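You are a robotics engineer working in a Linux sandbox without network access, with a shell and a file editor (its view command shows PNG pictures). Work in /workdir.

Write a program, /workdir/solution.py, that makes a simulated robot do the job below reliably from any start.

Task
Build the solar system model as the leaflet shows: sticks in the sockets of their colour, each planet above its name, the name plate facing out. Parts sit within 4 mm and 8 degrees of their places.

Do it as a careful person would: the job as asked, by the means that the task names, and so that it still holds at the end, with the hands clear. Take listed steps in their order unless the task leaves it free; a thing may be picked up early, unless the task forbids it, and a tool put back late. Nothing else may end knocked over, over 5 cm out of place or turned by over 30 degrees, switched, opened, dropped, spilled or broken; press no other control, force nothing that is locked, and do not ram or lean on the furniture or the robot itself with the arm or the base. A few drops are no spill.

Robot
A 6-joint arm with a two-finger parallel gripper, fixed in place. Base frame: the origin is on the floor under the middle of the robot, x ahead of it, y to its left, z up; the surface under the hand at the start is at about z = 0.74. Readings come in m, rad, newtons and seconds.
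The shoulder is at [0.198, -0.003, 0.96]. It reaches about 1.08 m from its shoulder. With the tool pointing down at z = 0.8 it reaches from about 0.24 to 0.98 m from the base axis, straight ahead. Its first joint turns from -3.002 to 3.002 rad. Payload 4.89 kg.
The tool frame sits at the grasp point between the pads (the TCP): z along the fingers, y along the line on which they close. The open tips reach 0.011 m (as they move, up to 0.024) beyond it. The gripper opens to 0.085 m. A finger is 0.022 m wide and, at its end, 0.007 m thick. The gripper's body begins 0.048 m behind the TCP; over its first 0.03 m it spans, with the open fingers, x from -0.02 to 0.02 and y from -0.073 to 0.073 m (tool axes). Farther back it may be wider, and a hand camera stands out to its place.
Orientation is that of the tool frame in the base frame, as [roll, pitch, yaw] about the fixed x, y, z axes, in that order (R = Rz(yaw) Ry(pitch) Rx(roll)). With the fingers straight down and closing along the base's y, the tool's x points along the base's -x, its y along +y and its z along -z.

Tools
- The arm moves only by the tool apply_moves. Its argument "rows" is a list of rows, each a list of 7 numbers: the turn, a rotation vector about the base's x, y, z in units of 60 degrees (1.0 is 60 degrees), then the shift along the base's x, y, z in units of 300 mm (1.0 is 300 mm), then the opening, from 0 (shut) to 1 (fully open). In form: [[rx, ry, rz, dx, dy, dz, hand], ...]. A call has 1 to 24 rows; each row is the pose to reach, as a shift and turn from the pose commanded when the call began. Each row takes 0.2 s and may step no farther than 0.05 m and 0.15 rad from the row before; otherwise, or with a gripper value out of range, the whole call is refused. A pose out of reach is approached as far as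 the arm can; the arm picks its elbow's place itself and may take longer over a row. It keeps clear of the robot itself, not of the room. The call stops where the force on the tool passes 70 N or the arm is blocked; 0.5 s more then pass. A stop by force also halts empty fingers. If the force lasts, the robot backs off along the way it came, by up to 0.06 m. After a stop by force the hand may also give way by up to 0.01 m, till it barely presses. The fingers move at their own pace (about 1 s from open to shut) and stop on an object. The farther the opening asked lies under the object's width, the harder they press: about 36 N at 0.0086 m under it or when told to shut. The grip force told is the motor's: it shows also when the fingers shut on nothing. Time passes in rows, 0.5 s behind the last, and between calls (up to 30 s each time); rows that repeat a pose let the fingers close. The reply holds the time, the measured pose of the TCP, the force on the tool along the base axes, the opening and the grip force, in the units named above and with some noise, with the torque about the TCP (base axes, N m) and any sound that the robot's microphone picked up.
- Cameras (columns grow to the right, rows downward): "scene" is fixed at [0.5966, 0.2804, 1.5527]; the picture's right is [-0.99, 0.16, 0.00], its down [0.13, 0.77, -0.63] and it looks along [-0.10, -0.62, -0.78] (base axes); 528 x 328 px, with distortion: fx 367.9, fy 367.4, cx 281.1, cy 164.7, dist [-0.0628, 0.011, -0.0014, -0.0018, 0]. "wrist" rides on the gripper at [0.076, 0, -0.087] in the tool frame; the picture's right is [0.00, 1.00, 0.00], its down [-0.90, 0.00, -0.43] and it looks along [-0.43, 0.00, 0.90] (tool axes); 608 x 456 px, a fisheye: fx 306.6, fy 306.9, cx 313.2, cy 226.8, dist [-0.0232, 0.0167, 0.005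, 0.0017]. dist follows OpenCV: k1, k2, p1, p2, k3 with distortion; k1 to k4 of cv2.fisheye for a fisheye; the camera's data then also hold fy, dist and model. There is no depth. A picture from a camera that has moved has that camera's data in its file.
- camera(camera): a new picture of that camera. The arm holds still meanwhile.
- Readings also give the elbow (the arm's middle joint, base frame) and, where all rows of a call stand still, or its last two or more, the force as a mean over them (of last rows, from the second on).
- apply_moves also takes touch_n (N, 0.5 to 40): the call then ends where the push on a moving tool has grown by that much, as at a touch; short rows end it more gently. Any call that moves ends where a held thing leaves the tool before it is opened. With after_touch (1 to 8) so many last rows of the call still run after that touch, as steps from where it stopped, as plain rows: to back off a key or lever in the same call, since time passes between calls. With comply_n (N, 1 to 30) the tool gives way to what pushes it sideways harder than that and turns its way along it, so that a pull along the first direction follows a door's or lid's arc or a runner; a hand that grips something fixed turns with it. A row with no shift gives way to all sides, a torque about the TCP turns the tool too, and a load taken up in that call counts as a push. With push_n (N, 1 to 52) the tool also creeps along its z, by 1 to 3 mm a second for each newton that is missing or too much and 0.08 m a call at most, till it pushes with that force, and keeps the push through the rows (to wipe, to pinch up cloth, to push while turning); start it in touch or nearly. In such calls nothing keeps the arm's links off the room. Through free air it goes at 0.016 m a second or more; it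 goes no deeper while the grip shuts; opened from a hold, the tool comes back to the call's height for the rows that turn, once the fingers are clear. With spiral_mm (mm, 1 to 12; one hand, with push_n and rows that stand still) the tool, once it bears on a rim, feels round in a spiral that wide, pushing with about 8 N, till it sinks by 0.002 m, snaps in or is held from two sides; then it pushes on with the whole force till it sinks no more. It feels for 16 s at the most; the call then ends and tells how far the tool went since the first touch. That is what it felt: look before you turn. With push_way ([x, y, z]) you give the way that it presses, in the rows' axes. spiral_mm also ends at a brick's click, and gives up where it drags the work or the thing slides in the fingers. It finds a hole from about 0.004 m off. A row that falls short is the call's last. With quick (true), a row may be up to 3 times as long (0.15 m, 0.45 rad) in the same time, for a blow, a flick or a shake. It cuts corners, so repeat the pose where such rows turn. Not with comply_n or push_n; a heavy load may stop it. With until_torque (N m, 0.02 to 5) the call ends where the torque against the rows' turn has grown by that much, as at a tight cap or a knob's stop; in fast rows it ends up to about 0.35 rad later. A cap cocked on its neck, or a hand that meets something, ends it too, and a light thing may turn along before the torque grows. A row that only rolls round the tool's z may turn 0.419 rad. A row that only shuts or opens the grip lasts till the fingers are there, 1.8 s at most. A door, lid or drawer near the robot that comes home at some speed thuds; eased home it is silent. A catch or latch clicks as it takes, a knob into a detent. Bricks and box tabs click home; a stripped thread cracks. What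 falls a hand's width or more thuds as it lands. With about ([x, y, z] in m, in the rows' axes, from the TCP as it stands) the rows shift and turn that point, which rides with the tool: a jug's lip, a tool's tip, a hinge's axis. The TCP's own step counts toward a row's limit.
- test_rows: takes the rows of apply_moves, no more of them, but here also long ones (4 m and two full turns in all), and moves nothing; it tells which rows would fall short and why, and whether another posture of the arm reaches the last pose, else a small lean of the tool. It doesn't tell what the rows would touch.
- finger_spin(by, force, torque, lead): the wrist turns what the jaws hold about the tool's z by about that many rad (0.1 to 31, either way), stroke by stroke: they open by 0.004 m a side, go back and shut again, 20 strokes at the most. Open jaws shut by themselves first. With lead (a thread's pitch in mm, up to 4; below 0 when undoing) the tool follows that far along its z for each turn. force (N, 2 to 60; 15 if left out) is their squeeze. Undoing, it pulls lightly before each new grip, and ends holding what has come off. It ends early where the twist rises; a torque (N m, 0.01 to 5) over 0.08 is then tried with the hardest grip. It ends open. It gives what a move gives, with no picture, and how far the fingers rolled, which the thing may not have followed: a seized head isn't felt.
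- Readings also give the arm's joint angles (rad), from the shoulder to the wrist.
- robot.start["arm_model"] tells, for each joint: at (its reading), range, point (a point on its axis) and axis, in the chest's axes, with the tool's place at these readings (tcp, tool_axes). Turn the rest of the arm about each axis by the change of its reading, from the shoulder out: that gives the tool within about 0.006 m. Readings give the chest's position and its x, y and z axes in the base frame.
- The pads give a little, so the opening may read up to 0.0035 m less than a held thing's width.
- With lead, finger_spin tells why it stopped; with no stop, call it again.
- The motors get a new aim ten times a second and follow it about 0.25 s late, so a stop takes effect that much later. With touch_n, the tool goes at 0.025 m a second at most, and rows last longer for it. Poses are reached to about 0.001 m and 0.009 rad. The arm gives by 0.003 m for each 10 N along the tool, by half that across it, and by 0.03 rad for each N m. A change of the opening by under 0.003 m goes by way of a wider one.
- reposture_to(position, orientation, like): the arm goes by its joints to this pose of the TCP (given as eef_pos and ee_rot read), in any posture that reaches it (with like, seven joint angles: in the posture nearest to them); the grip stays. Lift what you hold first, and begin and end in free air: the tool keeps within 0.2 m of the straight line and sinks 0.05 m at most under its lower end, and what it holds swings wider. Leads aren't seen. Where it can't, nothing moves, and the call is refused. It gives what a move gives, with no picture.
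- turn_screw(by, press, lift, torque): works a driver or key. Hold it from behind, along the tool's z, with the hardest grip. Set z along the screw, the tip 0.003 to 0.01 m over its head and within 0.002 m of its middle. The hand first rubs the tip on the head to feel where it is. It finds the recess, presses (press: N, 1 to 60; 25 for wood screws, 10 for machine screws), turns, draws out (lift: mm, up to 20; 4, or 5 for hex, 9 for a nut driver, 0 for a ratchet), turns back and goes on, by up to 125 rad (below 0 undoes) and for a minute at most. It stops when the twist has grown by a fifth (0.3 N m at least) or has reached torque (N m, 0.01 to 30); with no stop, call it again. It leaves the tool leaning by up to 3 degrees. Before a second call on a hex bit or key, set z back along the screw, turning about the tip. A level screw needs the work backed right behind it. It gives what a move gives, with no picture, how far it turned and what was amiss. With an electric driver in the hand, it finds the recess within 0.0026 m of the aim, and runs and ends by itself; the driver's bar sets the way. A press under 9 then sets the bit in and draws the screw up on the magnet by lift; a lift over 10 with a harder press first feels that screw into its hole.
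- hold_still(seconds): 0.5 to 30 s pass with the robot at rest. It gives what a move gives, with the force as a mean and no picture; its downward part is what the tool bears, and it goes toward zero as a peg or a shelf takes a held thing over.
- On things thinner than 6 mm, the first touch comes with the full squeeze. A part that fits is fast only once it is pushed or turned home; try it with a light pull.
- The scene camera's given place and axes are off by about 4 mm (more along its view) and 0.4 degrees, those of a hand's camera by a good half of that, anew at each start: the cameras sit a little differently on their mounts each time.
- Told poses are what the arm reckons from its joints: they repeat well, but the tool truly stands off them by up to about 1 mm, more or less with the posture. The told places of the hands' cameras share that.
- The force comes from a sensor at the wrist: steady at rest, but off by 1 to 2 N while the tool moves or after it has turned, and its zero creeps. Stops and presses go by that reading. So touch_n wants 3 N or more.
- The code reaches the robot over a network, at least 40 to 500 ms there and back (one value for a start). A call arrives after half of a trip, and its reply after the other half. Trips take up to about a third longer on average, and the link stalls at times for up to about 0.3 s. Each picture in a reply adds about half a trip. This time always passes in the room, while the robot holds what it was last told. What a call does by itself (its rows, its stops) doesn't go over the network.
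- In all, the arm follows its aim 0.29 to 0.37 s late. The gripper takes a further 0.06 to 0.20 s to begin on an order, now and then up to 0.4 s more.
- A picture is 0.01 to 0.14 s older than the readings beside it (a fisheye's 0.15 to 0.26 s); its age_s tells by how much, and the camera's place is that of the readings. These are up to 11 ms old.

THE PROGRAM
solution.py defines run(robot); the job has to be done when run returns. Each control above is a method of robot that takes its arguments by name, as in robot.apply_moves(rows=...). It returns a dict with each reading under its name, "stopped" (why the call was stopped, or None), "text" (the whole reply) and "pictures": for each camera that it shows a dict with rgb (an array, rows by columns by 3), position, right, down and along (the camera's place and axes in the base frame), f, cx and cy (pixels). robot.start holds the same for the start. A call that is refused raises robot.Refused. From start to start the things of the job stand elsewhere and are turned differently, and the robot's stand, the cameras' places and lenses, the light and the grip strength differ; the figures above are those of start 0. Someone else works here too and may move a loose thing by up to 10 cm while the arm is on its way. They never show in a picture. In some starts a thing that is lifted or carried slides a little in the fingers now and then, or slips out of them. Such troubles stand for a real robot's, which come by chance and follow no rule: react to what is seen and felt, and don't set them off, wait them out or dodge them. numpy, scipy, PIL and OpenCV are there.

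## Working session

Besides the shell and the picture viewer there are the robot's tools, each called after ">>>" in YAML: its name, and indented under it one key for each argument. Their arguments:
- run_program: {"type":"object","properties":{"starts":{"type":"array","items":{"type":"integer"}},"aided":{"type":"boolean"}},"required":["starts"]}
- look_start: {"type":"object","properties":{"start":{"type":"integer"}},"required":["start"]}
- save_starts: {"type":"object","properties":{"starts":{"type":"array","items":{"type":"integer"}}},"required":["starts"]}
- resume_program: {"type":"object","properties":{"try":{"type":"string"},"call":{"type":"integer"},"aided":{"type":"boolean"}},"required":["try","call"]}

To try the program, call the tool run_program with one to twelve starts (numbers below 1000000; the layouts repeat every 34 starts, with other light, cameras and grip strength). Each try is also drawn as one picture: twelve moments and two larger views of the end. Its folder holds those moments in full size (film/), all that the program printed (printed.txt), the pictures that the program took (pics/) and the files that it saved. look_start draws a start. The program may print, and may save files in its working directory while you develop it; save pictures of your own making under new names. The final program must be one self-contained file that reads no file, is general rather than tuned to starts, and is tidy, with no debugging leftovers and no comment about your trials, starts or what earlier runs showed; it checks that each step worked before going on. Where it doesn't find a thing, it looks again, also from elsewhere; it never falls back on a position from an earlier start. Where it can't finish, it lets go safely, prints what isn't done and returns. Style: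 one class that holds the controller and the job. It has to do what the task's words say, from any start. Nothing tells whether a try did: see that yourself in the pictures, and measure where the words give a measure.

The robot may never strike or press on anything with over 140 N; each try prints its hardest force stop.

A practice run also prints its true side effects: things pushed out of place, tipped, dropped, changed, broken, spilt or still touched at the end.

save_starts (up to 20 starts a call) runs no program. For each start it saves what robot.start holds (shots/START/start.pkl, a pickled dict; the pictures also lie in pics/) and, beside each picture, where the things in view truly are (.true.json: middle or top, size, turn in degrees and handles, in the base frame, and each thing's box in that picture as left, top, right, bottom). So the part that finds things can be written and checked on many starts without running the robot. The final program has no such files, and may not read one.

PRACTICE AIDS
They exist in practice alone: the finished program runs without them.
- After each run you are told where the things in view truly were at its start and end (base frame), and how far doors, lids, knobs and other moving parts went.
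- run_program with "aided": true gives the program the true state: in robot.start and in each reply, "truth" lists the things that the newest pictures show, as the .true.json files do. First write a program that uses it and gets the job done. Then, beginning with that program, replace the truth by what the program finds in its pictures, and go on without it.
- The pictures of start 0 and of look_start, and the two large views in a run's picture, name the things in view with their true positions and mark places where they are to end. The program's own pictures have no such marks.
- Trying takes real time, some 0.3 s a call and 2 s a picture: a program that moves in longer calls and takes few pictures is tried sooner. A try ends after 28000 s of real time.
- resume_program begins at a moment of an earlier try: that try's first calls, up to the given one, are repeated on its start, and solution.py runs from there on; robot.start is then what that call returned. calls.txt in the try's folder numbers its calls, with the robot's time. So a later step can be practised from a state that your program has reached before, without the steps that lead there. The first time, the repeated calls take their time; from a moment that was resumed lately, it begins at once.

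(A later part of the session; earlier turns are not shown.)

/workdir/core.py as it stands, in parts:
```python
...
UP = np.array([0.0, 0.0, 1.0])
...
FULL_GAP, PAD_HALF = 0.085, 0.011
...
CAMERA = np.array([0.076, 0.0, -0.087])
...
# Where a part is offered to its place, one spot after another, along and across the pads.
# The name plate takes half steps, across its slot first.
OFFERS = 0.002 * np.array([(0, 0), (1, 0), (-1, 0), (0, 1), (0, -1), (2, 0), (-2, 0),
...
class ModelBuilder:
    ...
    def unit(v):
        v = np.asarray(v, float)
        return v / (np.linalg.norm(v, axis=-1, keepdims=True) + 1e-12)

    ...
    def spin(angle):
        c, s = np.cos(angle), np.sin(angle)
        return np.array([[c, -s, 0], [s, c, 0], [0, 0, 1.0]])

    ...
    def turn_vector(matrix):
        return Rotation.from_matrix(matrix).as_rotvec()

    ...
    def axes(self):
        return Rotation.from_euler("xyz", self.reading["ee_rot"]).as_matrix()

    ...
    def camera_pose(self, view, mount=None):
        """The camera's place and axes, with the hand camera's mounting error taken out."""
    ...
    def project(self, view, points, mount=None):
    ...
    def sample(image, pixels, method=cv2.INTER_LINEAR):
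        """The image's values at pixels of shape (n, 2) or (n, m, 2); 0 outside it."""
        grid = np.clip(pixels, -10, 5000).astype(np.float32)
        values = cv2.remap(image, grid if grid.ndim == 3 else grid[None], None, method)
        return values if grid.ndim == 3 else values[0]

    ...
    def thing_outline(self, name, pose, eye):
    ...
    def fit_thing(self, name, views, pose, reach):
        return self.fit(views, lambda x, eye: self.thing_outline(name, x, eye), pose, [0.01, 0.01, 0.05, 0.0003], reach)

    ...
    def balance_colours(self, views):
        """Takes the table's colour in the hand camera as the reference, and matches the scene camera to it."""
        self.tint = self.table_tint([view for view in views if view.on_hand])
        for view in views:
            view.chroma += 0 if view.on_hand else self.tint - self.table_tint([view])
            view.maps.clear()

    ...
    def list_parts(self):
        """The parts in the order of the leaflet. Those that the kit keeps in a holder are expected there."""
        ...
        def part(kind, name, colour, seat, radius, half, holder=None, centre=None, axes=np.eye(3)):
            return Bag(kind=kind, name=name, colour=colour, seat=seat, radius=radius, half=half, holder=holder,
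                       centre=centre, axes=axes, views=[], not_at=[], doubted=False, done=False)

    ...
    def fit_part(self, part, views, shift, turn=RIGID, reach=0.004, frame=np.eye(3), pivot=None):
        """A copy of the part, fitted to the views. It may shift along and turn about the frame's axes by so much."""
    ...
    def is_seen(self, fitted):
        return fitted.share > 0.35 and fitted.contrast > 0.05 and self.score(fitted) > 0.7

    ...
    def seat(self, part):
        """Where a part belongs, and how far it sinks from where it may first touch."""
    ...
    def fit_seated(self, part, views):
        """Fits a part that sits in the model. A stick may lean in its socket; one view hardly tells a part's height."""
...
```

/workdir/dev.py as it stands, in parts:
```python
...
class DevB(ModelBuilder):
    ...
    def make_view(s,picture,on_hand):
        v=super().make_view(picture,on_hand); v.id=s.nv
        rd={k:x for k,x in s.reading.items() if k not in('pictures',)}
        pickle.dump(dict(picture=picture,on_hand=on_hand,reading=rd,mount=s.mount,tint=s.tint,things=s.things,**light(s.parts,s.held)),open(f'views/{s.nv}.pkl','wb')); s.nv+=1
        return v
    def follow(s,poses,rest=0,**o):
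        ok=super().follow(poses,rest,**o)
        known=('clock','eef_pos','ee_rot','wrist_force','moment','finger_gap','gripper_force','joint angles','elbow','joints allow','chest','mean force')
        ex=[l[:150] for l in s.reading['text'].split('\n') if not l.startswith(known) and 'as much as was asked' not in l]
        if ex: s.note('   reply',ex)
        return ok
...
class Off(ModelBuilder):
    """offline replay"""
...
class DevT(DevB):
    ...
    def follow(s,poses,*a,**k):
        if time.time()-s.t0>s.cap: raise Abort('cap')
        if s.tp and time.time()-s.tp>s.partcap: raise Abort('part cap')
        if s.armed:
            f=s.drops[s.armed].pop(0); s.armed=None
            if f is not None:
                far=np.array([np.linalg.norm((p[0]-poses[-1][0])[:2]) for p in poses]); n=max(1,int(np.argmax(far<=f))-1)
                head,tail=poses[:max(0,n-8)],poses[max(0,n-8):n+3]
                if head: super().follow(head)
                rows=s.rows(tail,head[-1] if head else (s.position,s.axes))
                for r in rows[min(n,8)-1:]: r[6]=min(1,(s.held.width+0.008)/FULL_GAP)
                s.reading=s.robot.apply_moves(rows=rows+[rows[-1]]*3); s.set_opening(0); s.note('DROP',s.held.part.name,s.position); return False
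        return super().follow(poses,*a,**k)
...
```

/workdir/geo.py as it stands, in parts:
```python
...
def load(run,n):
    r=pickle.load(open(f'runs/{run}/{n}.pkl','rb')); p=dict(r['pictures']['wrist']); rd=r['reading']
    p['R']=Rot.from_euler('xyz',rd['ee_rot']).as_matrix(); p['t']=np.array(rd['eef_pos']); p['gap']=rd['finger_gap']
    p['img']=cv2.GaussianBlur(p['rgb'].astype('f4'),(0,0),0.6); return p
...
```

View /workdir/v/a.png

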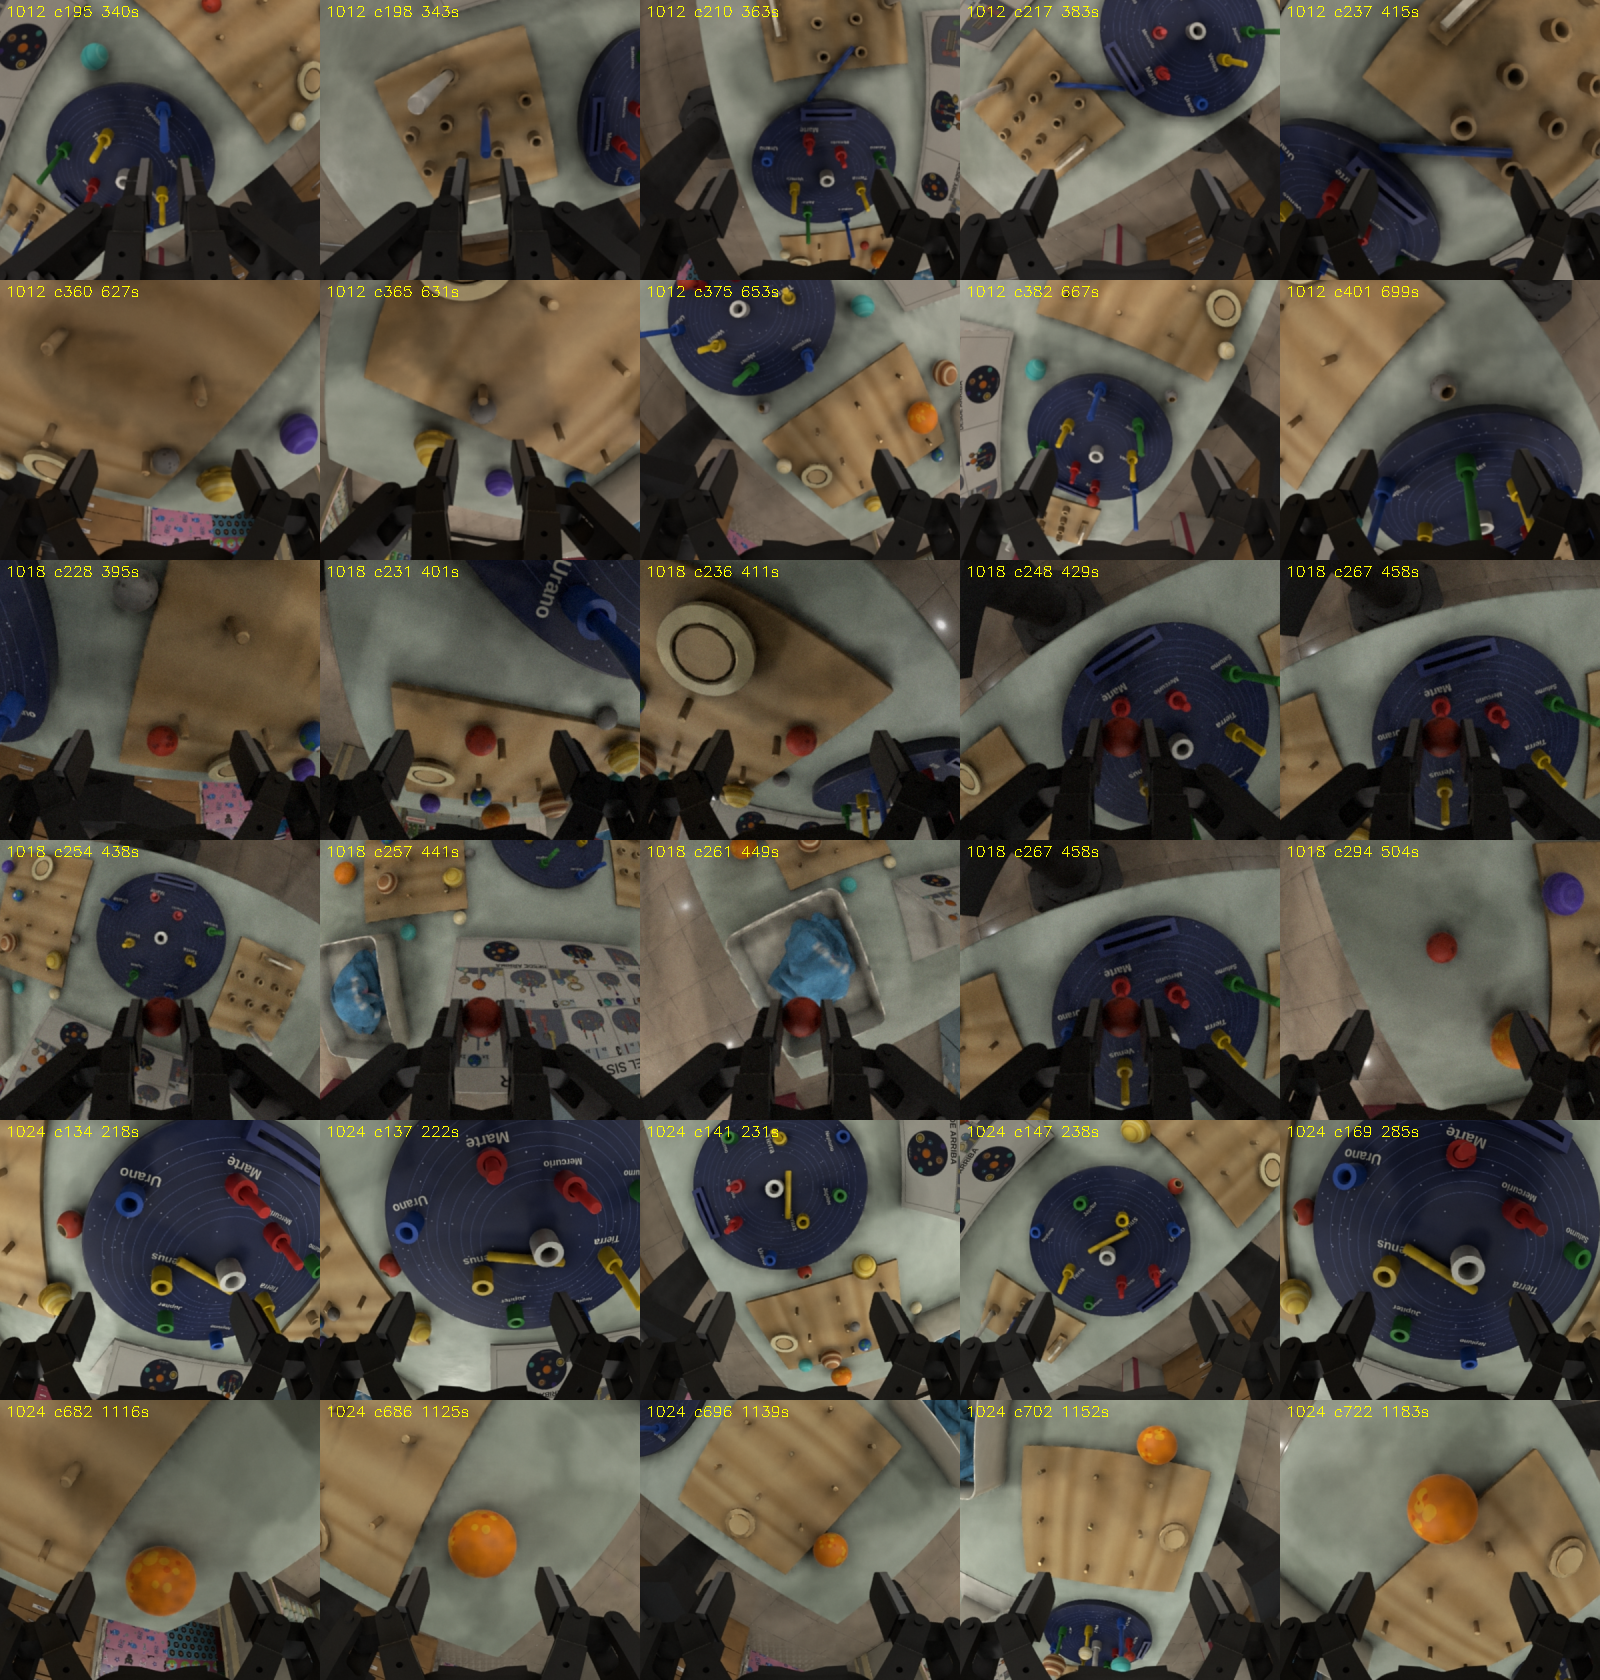

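```bash
cd /workdir; cat > audit2.py <<'E'
from dev import *
import json,glob,sys
B={1000:(0.413,-0.249,-41),1003:(0.587,-0.316,-130),1006:(0.417,0.202,-93),1009:(0.628,-0.256,-128),1012:(0.486,-0.328,129),1015:(0.574,-0.206,-133),
1018:(0.454,-0.219,-132),1021:(0.529,-0.366,-137),1024:(0.527,-0.236,-137),1027:(0.469,0.161,-88),1030:(0.505,-0.436,-131),1033:(0.58,-0.297,-135)}
M=np.array([[0,1,0],[-0.9022,0,-0.4315],[-0.4315,0,0.9022]]).T
def view(o,f):
    p=json.load(open(f)); p['rgb']=cv2.imread(f[:-4]+'png')[...,::-1].copy()
    ax=np.array([p['right'],p['down'],p['along']]).T@M.T
    o.reading={**o.reading,'eef_pos':list(np.array(p['position'])-ax@CAMERA),'ee_rot':list(Rotation.from_matrix(ax).as_euler('xyz')),'finger_gap':FULL_GAP}
    return o.make_view(p,True)
tiles=[]
for s,(x,y,a) in B.items():
    o=Off(''); o.quiet=True
    fs=sorted(glob.glob(f'runs/037_start{s}/pics/*_wrist.json'),key=lambda n:int(n.split('/')[-1].split('_')[0]))
    o.things=dict(base=np.array([x,y,np.radians(a),0]),rack=np.array([5,5,0,0.]),tray=np.array([6,6,0,0.]))
    C=[view(o,f) for f in fs[8:14]]; o.balance_colours(C)
    fit=o.fit(C,lambda x,eye:o.thing_outline('base',x,eye),np.append(o.things['base'],o.mount),[0.005,0.005,0.02,0.0004]+[0.003]*3+[0.005]*3,0.005,with_mount=True)
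    o.things['base'],o.mount=fit.values[:4],fit.values[4:]
    o.parts=o.list_parts(); V=[view(o,f) for f in fs[-4:]]
    def seat_all():
        for p in o.parts: p.done=True; p.holder='base'; p.centre=o.seat(p)[0]; p.axes=o.spin(o.things['base'][2])
    seat_all(); o.things['base']=b=o.fit_thing('base',V,o.things['base'],0.003).values; seat_all()
    out=[]; worst=(0,''); wt=(0,'')
    for p in o.parts:
        f=o.fit_part(p,V,(0.004,)*3,(0.15,)*3,0.005) if p.kind!='stick' else o.fit_seated(p,V)
        if p.kind!='stick': f=o.fit_part(f,V,(0.003,)*3,(0.15,)*3,0.002)
        d=(f.centre-p.centre)@o.spin(b[2]); t=np.degrees(np.arccos(min(1,f.axes[2,2])))
        if p.kind=='plate': t=np.degrees(np.linalg.norm(o.turn_vector(f.axes@p.axes.T)))
        worst=max(worst,(round(1000*np.linalg.norm(d),1),p.name)); wt=max(wt,(round(t,1),p.name))
        if p.name in('Sun','name plate') or not o.is_seen(f): out.append(f'{p.name} {1000*np.linalg.norm(d):.1f}mm {t:.1f}d sh{f.share:.2f}')
    print(s,f'cal {fit.share:.2f}','worst',*worst,'| tilt',*wt,'|',' | '.join(out),flush=True)
    p=o.parts[-1]; n=-p.axes[:,1]
    # both faces of the plate, rectified from the end view that faces each best
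    row=[]
    for sg in (1,-1):
        A=[view(o,f) for f in fs[-5:]]
        def q(v):
            return o.unit(o.camera_pose(v)[0]-p.centre)@n*sg*(o.sample(v.free,o.project(v,p.centre[None]))[0]>0.5)
        v=max(A,key=q); u,w=np.meshgrid(np.linspace(-.04,.04,240)*sg,np.linspace(.022,-.018,120))
        P=p.centre+sg*0.0025*n+u[...,None]*p.axes[:,0]+w[...,None]*UP
        im=o.sample(v.lens['rgb'],o.project(v,P),cv2.INTER_CUBIC)[...,::-1].astype(float); im=np.clip(im*230/np.percentile(im,97),0,255).astype('uint8').copy()
        cv2.putText(im,f"{s} {'out' if sg>0 else 'in'}",(2,116),0,0.45,(0,255,255),1); row.append(im)
    tiles.append(np.hstack(row))
cv2.imwrite('v/a.png',np.vstack([np.hstack(tiles[i:i+2]) for i in range(0,12,2)]))
E
python3 audit2.py
```

```text
1000 cal 0.93 worst 2.3 Jupiter | tilt 1.3 name plate | red stick of Mercury 0.4mm 0.2d sh0.46 | Sun 0.5mm 0.0d sh0.89 | name plate 0.5mm 1.3d sh0.93
1003 cal 0.95 worst 3.6 Jupiter | tilt 1.6 ring | red stick of Mars 0.3mm 0.1d sh0.41 | Sun 0.5mm 0.0d sh0.79 | name plate 0.9mm 1.4d sh0.75
1006 cal 0.93 worst 2.9 Jupiter | tilt 1.2 name plate | red stick of Mercury 0.3mm 0.1d sh0.43 | Sun 0.6mm 0.0d sh0.89 | name plate 0.3mm 1.2d sh0.93
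1009 cal 0.94 worst 1.6 ring | tilt 1.3 name plate | Sun 0.6mm 0.0d sh0.94 | name plate 0.8mm 1.3d sh0.85
1012 cal 0.92 worst 2.7 Jupiter | tilt 0.7 name plate | red stick of Mars 0.5mm 0.2d sh0.45 | red stick of Mercury 0.8mm 0.3d sh0.52 | Sun 0.6mm 0.0d sh0.81 | name plate 0.8mm 0.7d sh0.86
1015 cal 0.94 worst 1.8 Jupiter | tilt 0.6 name plate | red stick of Mercury 0.2mm 0.0d sh0.31 | Sun 0.6mm 0.0d sh0.92 | name plate 0.8mm 0.6d sh0.95
1018 cal 0.94 worst 1.7 Jupiter | tilt 0.8 ring | Sun 0.7mm 0.0d sh0.90 | name plate 0.3mm 0.8d sh0.89
1021 cal 0.94 worst 1.7 Jupiter | tilt 0.5 ring | red stick of Mercury 0.5mm 0.3d sh0.44 | Sun 0.3mm 0.0d sh0.94 | name plate 0.6mm 0.4d sh0.91
1024 cal 0.95 worst 1.2 Earth | tilt 2.6 name plate | Sun 0.3mm 0.0d sh0.91 | name plate 0.5mm 2.6d sh0.93
1027 cal 0.93 worst 4.3 Jupiter | tilt 2.1 name plate | Sun 0.1mm 0.0d sh0.94 | name plate 1.0mm 2.1d sh0.73
1030 cal 0.92 worst 2.0 Jupiter | tilt 1.4 ring | Sun 0.5mm 0.0d sh0.78 | name plate 0.5mm 1.0d sh0.78
1033 cal 0.94 worst 3.1 Jupiter | tilt 0.6 name plate | Sun 0.4mm 0.0d sh0.90 | name plate 0.2mm 0.6d sh0.92/workdir/audit2.py:41: RuntimeWarning: invalid value encountered in divide
  im=o.sample(v.lens['rgb'],o.project(v,P),cv2.INTER_CUBIC)[...,::-1].astype(float); im=np.clip(im*230/np.percentile(im,97),0,255).astype('uint8').copy()
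/workdir/audit2.py:41: RuntimeWarning: invalid value encountered in cast
  im=o.sample(v.lens['rgb'],o.project(v,P),cv2.INTER_CUBIC)[...,::-1].astype(float); im=np.clip(im*230/np.percentile(im,97),0,255).astype('uint8').copy()
```

View /workdir/v/a.png

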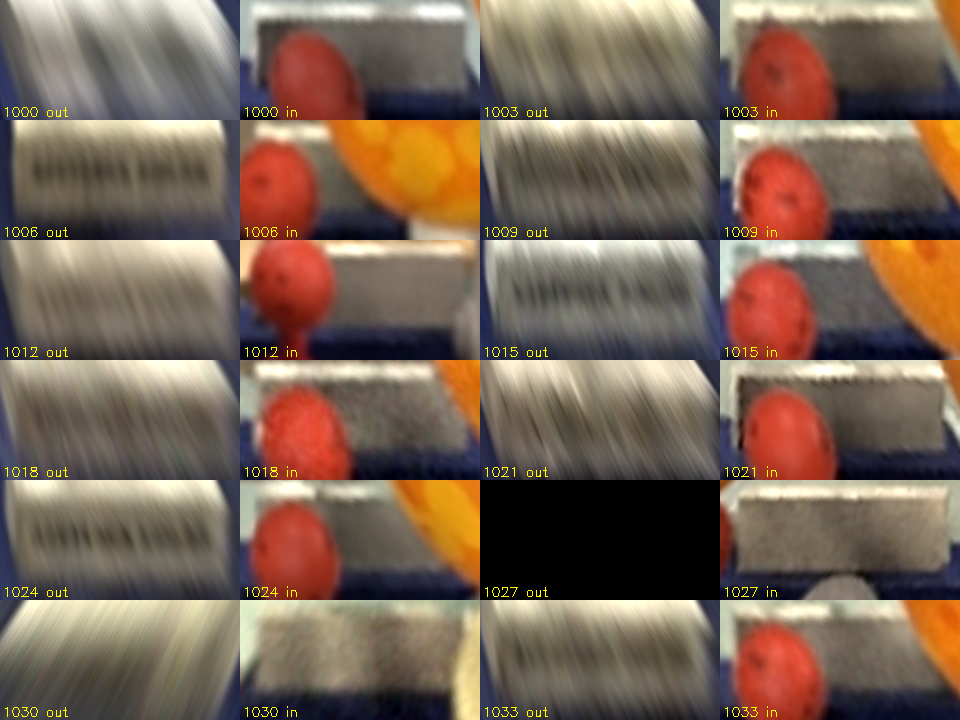

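```bash
cd /workdir; cat > t54.py <<'E'
import re,sys
src=open('audit2.py').read().split('tiles=[]')[0]; exec(src)
N=('Mercury','Venus','Earth','Mars','Jupiter','Saturn','Uranus','Neptune')
T={1000:"365 -273 806 472 -269 829 382 -187 830 387 -325 807 494 -208 859 319 -218 854 461 -346 873 450 -139 872",
1003:"562 -268 806 568 -375 829 649 -285 830 510 -292 807 631 -396 859 617 -221 854 492 -365 873 699 -352 872",
1006:"368 225 806 439 144 829 447 265 830 342 175 807 500 166 859 384 295 854 372 105 873 527 242 872",
1009:"601 -210 806 612 -316 829 688 -221 830 551 -236 807 672 -336 859 653 -161 854 534 -310 873 741 -287 872",
1012:"537 -312 806 431 -299 829 506 -395 830 524 -258 807 401 -353 859 573 -375 854 455 -224 873 430 -431 872",
1015:"551 -157 806 553 -264 829 638 -176 830 499 -179 807 613 -286 859 608 -113 854 476 -251 873 684 -246 872",
1018:"431 -170 806 433 -278 829 517 -189 830 379 -192 807 493 -299 859 487 -126 854 356 -266 873 564 -258 872",
1021:"510 -316 806 503 -422 829 595 -341 830 456 -333 807 563 -449 859 570 -275 854 429 -404 873 637 -413 872",
1024:"509 -185 806 502 -292 829 593 -212 830 455 -202 807 558 -321 859 569 -147 854 426 -273 873 633 -286 872",
1027:"419 181 806 495 105 829 495 227 830 397 129 807 553 131 859 429 253 854 432 61 873 576 210 872",
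1030:"482 -388 806 485 -495 829 568 -405 830 430 -410 807 545 -515 859 537 -342 854 409 -484 873 616 -473 872",
1033:"559 -247 806 556 -354 829 645 -270 830 506 -267 807 616 -378 859 618 -206 854 481 -338 873 688 -342 872"}
from scipy.optimize import least_squares
for s,(x,y,a) in B.items():
    o=Off(''); P=np.array(T[s].split(),float).reshape(8,3)/1000
    o.things=dict(base=np.array([x,y,np.radians(a),0]),rack=np.array([5,5,0,0.]),tray=np.array([6,6,0,0.])); o.parts=o.list_parts()
    def offs(v):
        o.things['base']=np.array([*v,0]); return P-np.array([o.seat(o.part(n))[0] for n in N])
    g=np.array([x,y,np.radians(a)]); r=np.array([.0005,.0005,np.radians(.5)])
    v=least_squares(lambda v:1000*np.delete(offs(v),4,0).ravel(),g,bounds=(g-r,g+r)).x
    print(s,dict(zip([n[:3] for n in N],np.round(1000*np.linalg.norm(offs(v),axis=1),1).tolist())))
rows=[]
for s in (1027,1003):
    fs=sorted(glob.glob(f'runs/037_start{s}/pics/*_wrist.png'),key=lambda n:int(n.split('/')[-1].split('_')[0]))[-8:]
    ims=[cv2.resize(cv2.imread(f)[20:440,70:550],(384,336),interpolation=cv2.INTER_AREA) for f in fs]
    for im,f in zip(ims,fs): cv2.putText(im,f'{s} '+f.split('/')[-1][:3],(5,16),0,0.5,(0,255,255),1)
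    rows+=[np.hstack(ims[:4]),np.hstack(ims[4:])]
cv2.imwrite('v/a.png',np.vstack(rows))
E
python3 t54.py; tail -32 runs/037_start1027/calls.txt | tr '\n' ';'
```

```text
1000 {'Mer': 1.1, 'Ven': 0.6, 'Ear': 0.5, 'Mar': 0.5, 'Jup': 1.5, 'Sat': 0.2, 'Ura': 0.6, 'Nep': 0.6}
1003 {'Mer': 1.0, 'Ven': 0.5, 'Ear': 1.1, 'Mar': 0.9, 'Jup': 2.8, 'Sat': 0.8, 'Ura': 1.3, 'Nep': 0.7}
1006 {'Mer': 1.0, 'Ven': 0.6, 'Ear': 0.7, 'Mar': 0.3, 'Jup': 2.2, 'Sat': 0.4, 'Ura': 1.0, 'Nep': 0.4}
1009 {'Mer': 1.0, 'Ven': 0.6, 'Ear': 0.7, 'Mar': 0.6, 'Jup': 1.8, 'Sat': 0.5, 'Ura': 0.8, 'Nep': 0.4}
1012 {'Mer': 1.1, 'Ven': 0.7, 'Ear': 0.4, 'Mar': 0.5, 'Jup': 1.7, 'Sat': 0.1, 'Ura': 0.8, 'Nep': 0.3}
1015 {'Mer': 1.0, 'Ven': 0.5, 'Ear': 0.6, 'Mar': 0.6, 'Jup': 1.7, 'Sat': 0.2, 'Ura': 0.8, 'Nep': 0.2}
1018 {'Mer': 1.0, 'Ven': 0.6, 'Ear': 0.4, 'Mar': 0.6, 'Jup': 1.5, 'Sat': 0.2, 'Ura': 0.9, 'Nep': 0.4}
1021 {'Mer': 1.2, 'Ven': 1.2, 'Ear': 0.5, 'Mar': 0.4, 'Jup': 1.6, 'Sat': 0.3, 'Ura': 0.8, 'Nep': 0.9}
1024 {'Mer': 1.0, 'Ven': 0.9, 'Ear': 0.4, 'Mar': 0.3, 'Jup': 0.4, 'Sat': 0.7, 'Ura': 0.6, 'Nep': 0.7}
1027 {'Mer': 1.0, 'Ven': 0.5, 'Ear': 0.8, 'Mar': 0.6, 'Jup': 1.6, 'Sat': 1.2, 'Ura': 1.1, 'Nep': 0.6}
1030 {'Mer': 1.1, 'Ven': 0.8, 'Ear': 0.4, 'Mar': 0.5, 'Jup': 1.7, 'Sat': 0.2, 'Ura': 0.7, 'Nep': 0.5}
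1033 {'Mer': 1.0, 'Ven': 0.6, 'Ear': 0.5, 'Mar': 0.6, 'Jup': 2.7, 'Sat': 0.4, 'Ura': 1.0, 'Nep': 0.3}
592 1023.2 s apply_moves;593 1023.5 s camera;594 1023.9 s test_rows;595 1027.9 s apply_moves;596 1028.2 s camera;597 1028.6 s test_rows;598 1032.9 s apply_moves;599 1033.1 s camera;600 1034.1 s test_rows;601 1039.8 s apply_moves;602 1043.8 s apply_moves;603 1044.1 s camera;604 1044.6 s test_rows;605 1050.2 s apply_moves;606 1053.3 s apply_moves;607 1053.6 s camera;608 1054.2 s test_rows;609 1059.9 s apply_moves;610 1061.0 s apply_moves;611 1061.2 s camera;612 1061.7 s test_rows;613 1062.8 s apply_moves;614 1065.4 s apply_moves;615 1066.5 s apply_moves;616 1069.7 s apply_moves;617 1071.2 s apply_moves;618 1072.6 s apply_moves;619 1075.1 s apply_moves;620 1075.3 s test_rows;621 1079.6 s apply_moves;622 1079.9 s camera;623 1082.3 s apply_moves;
```

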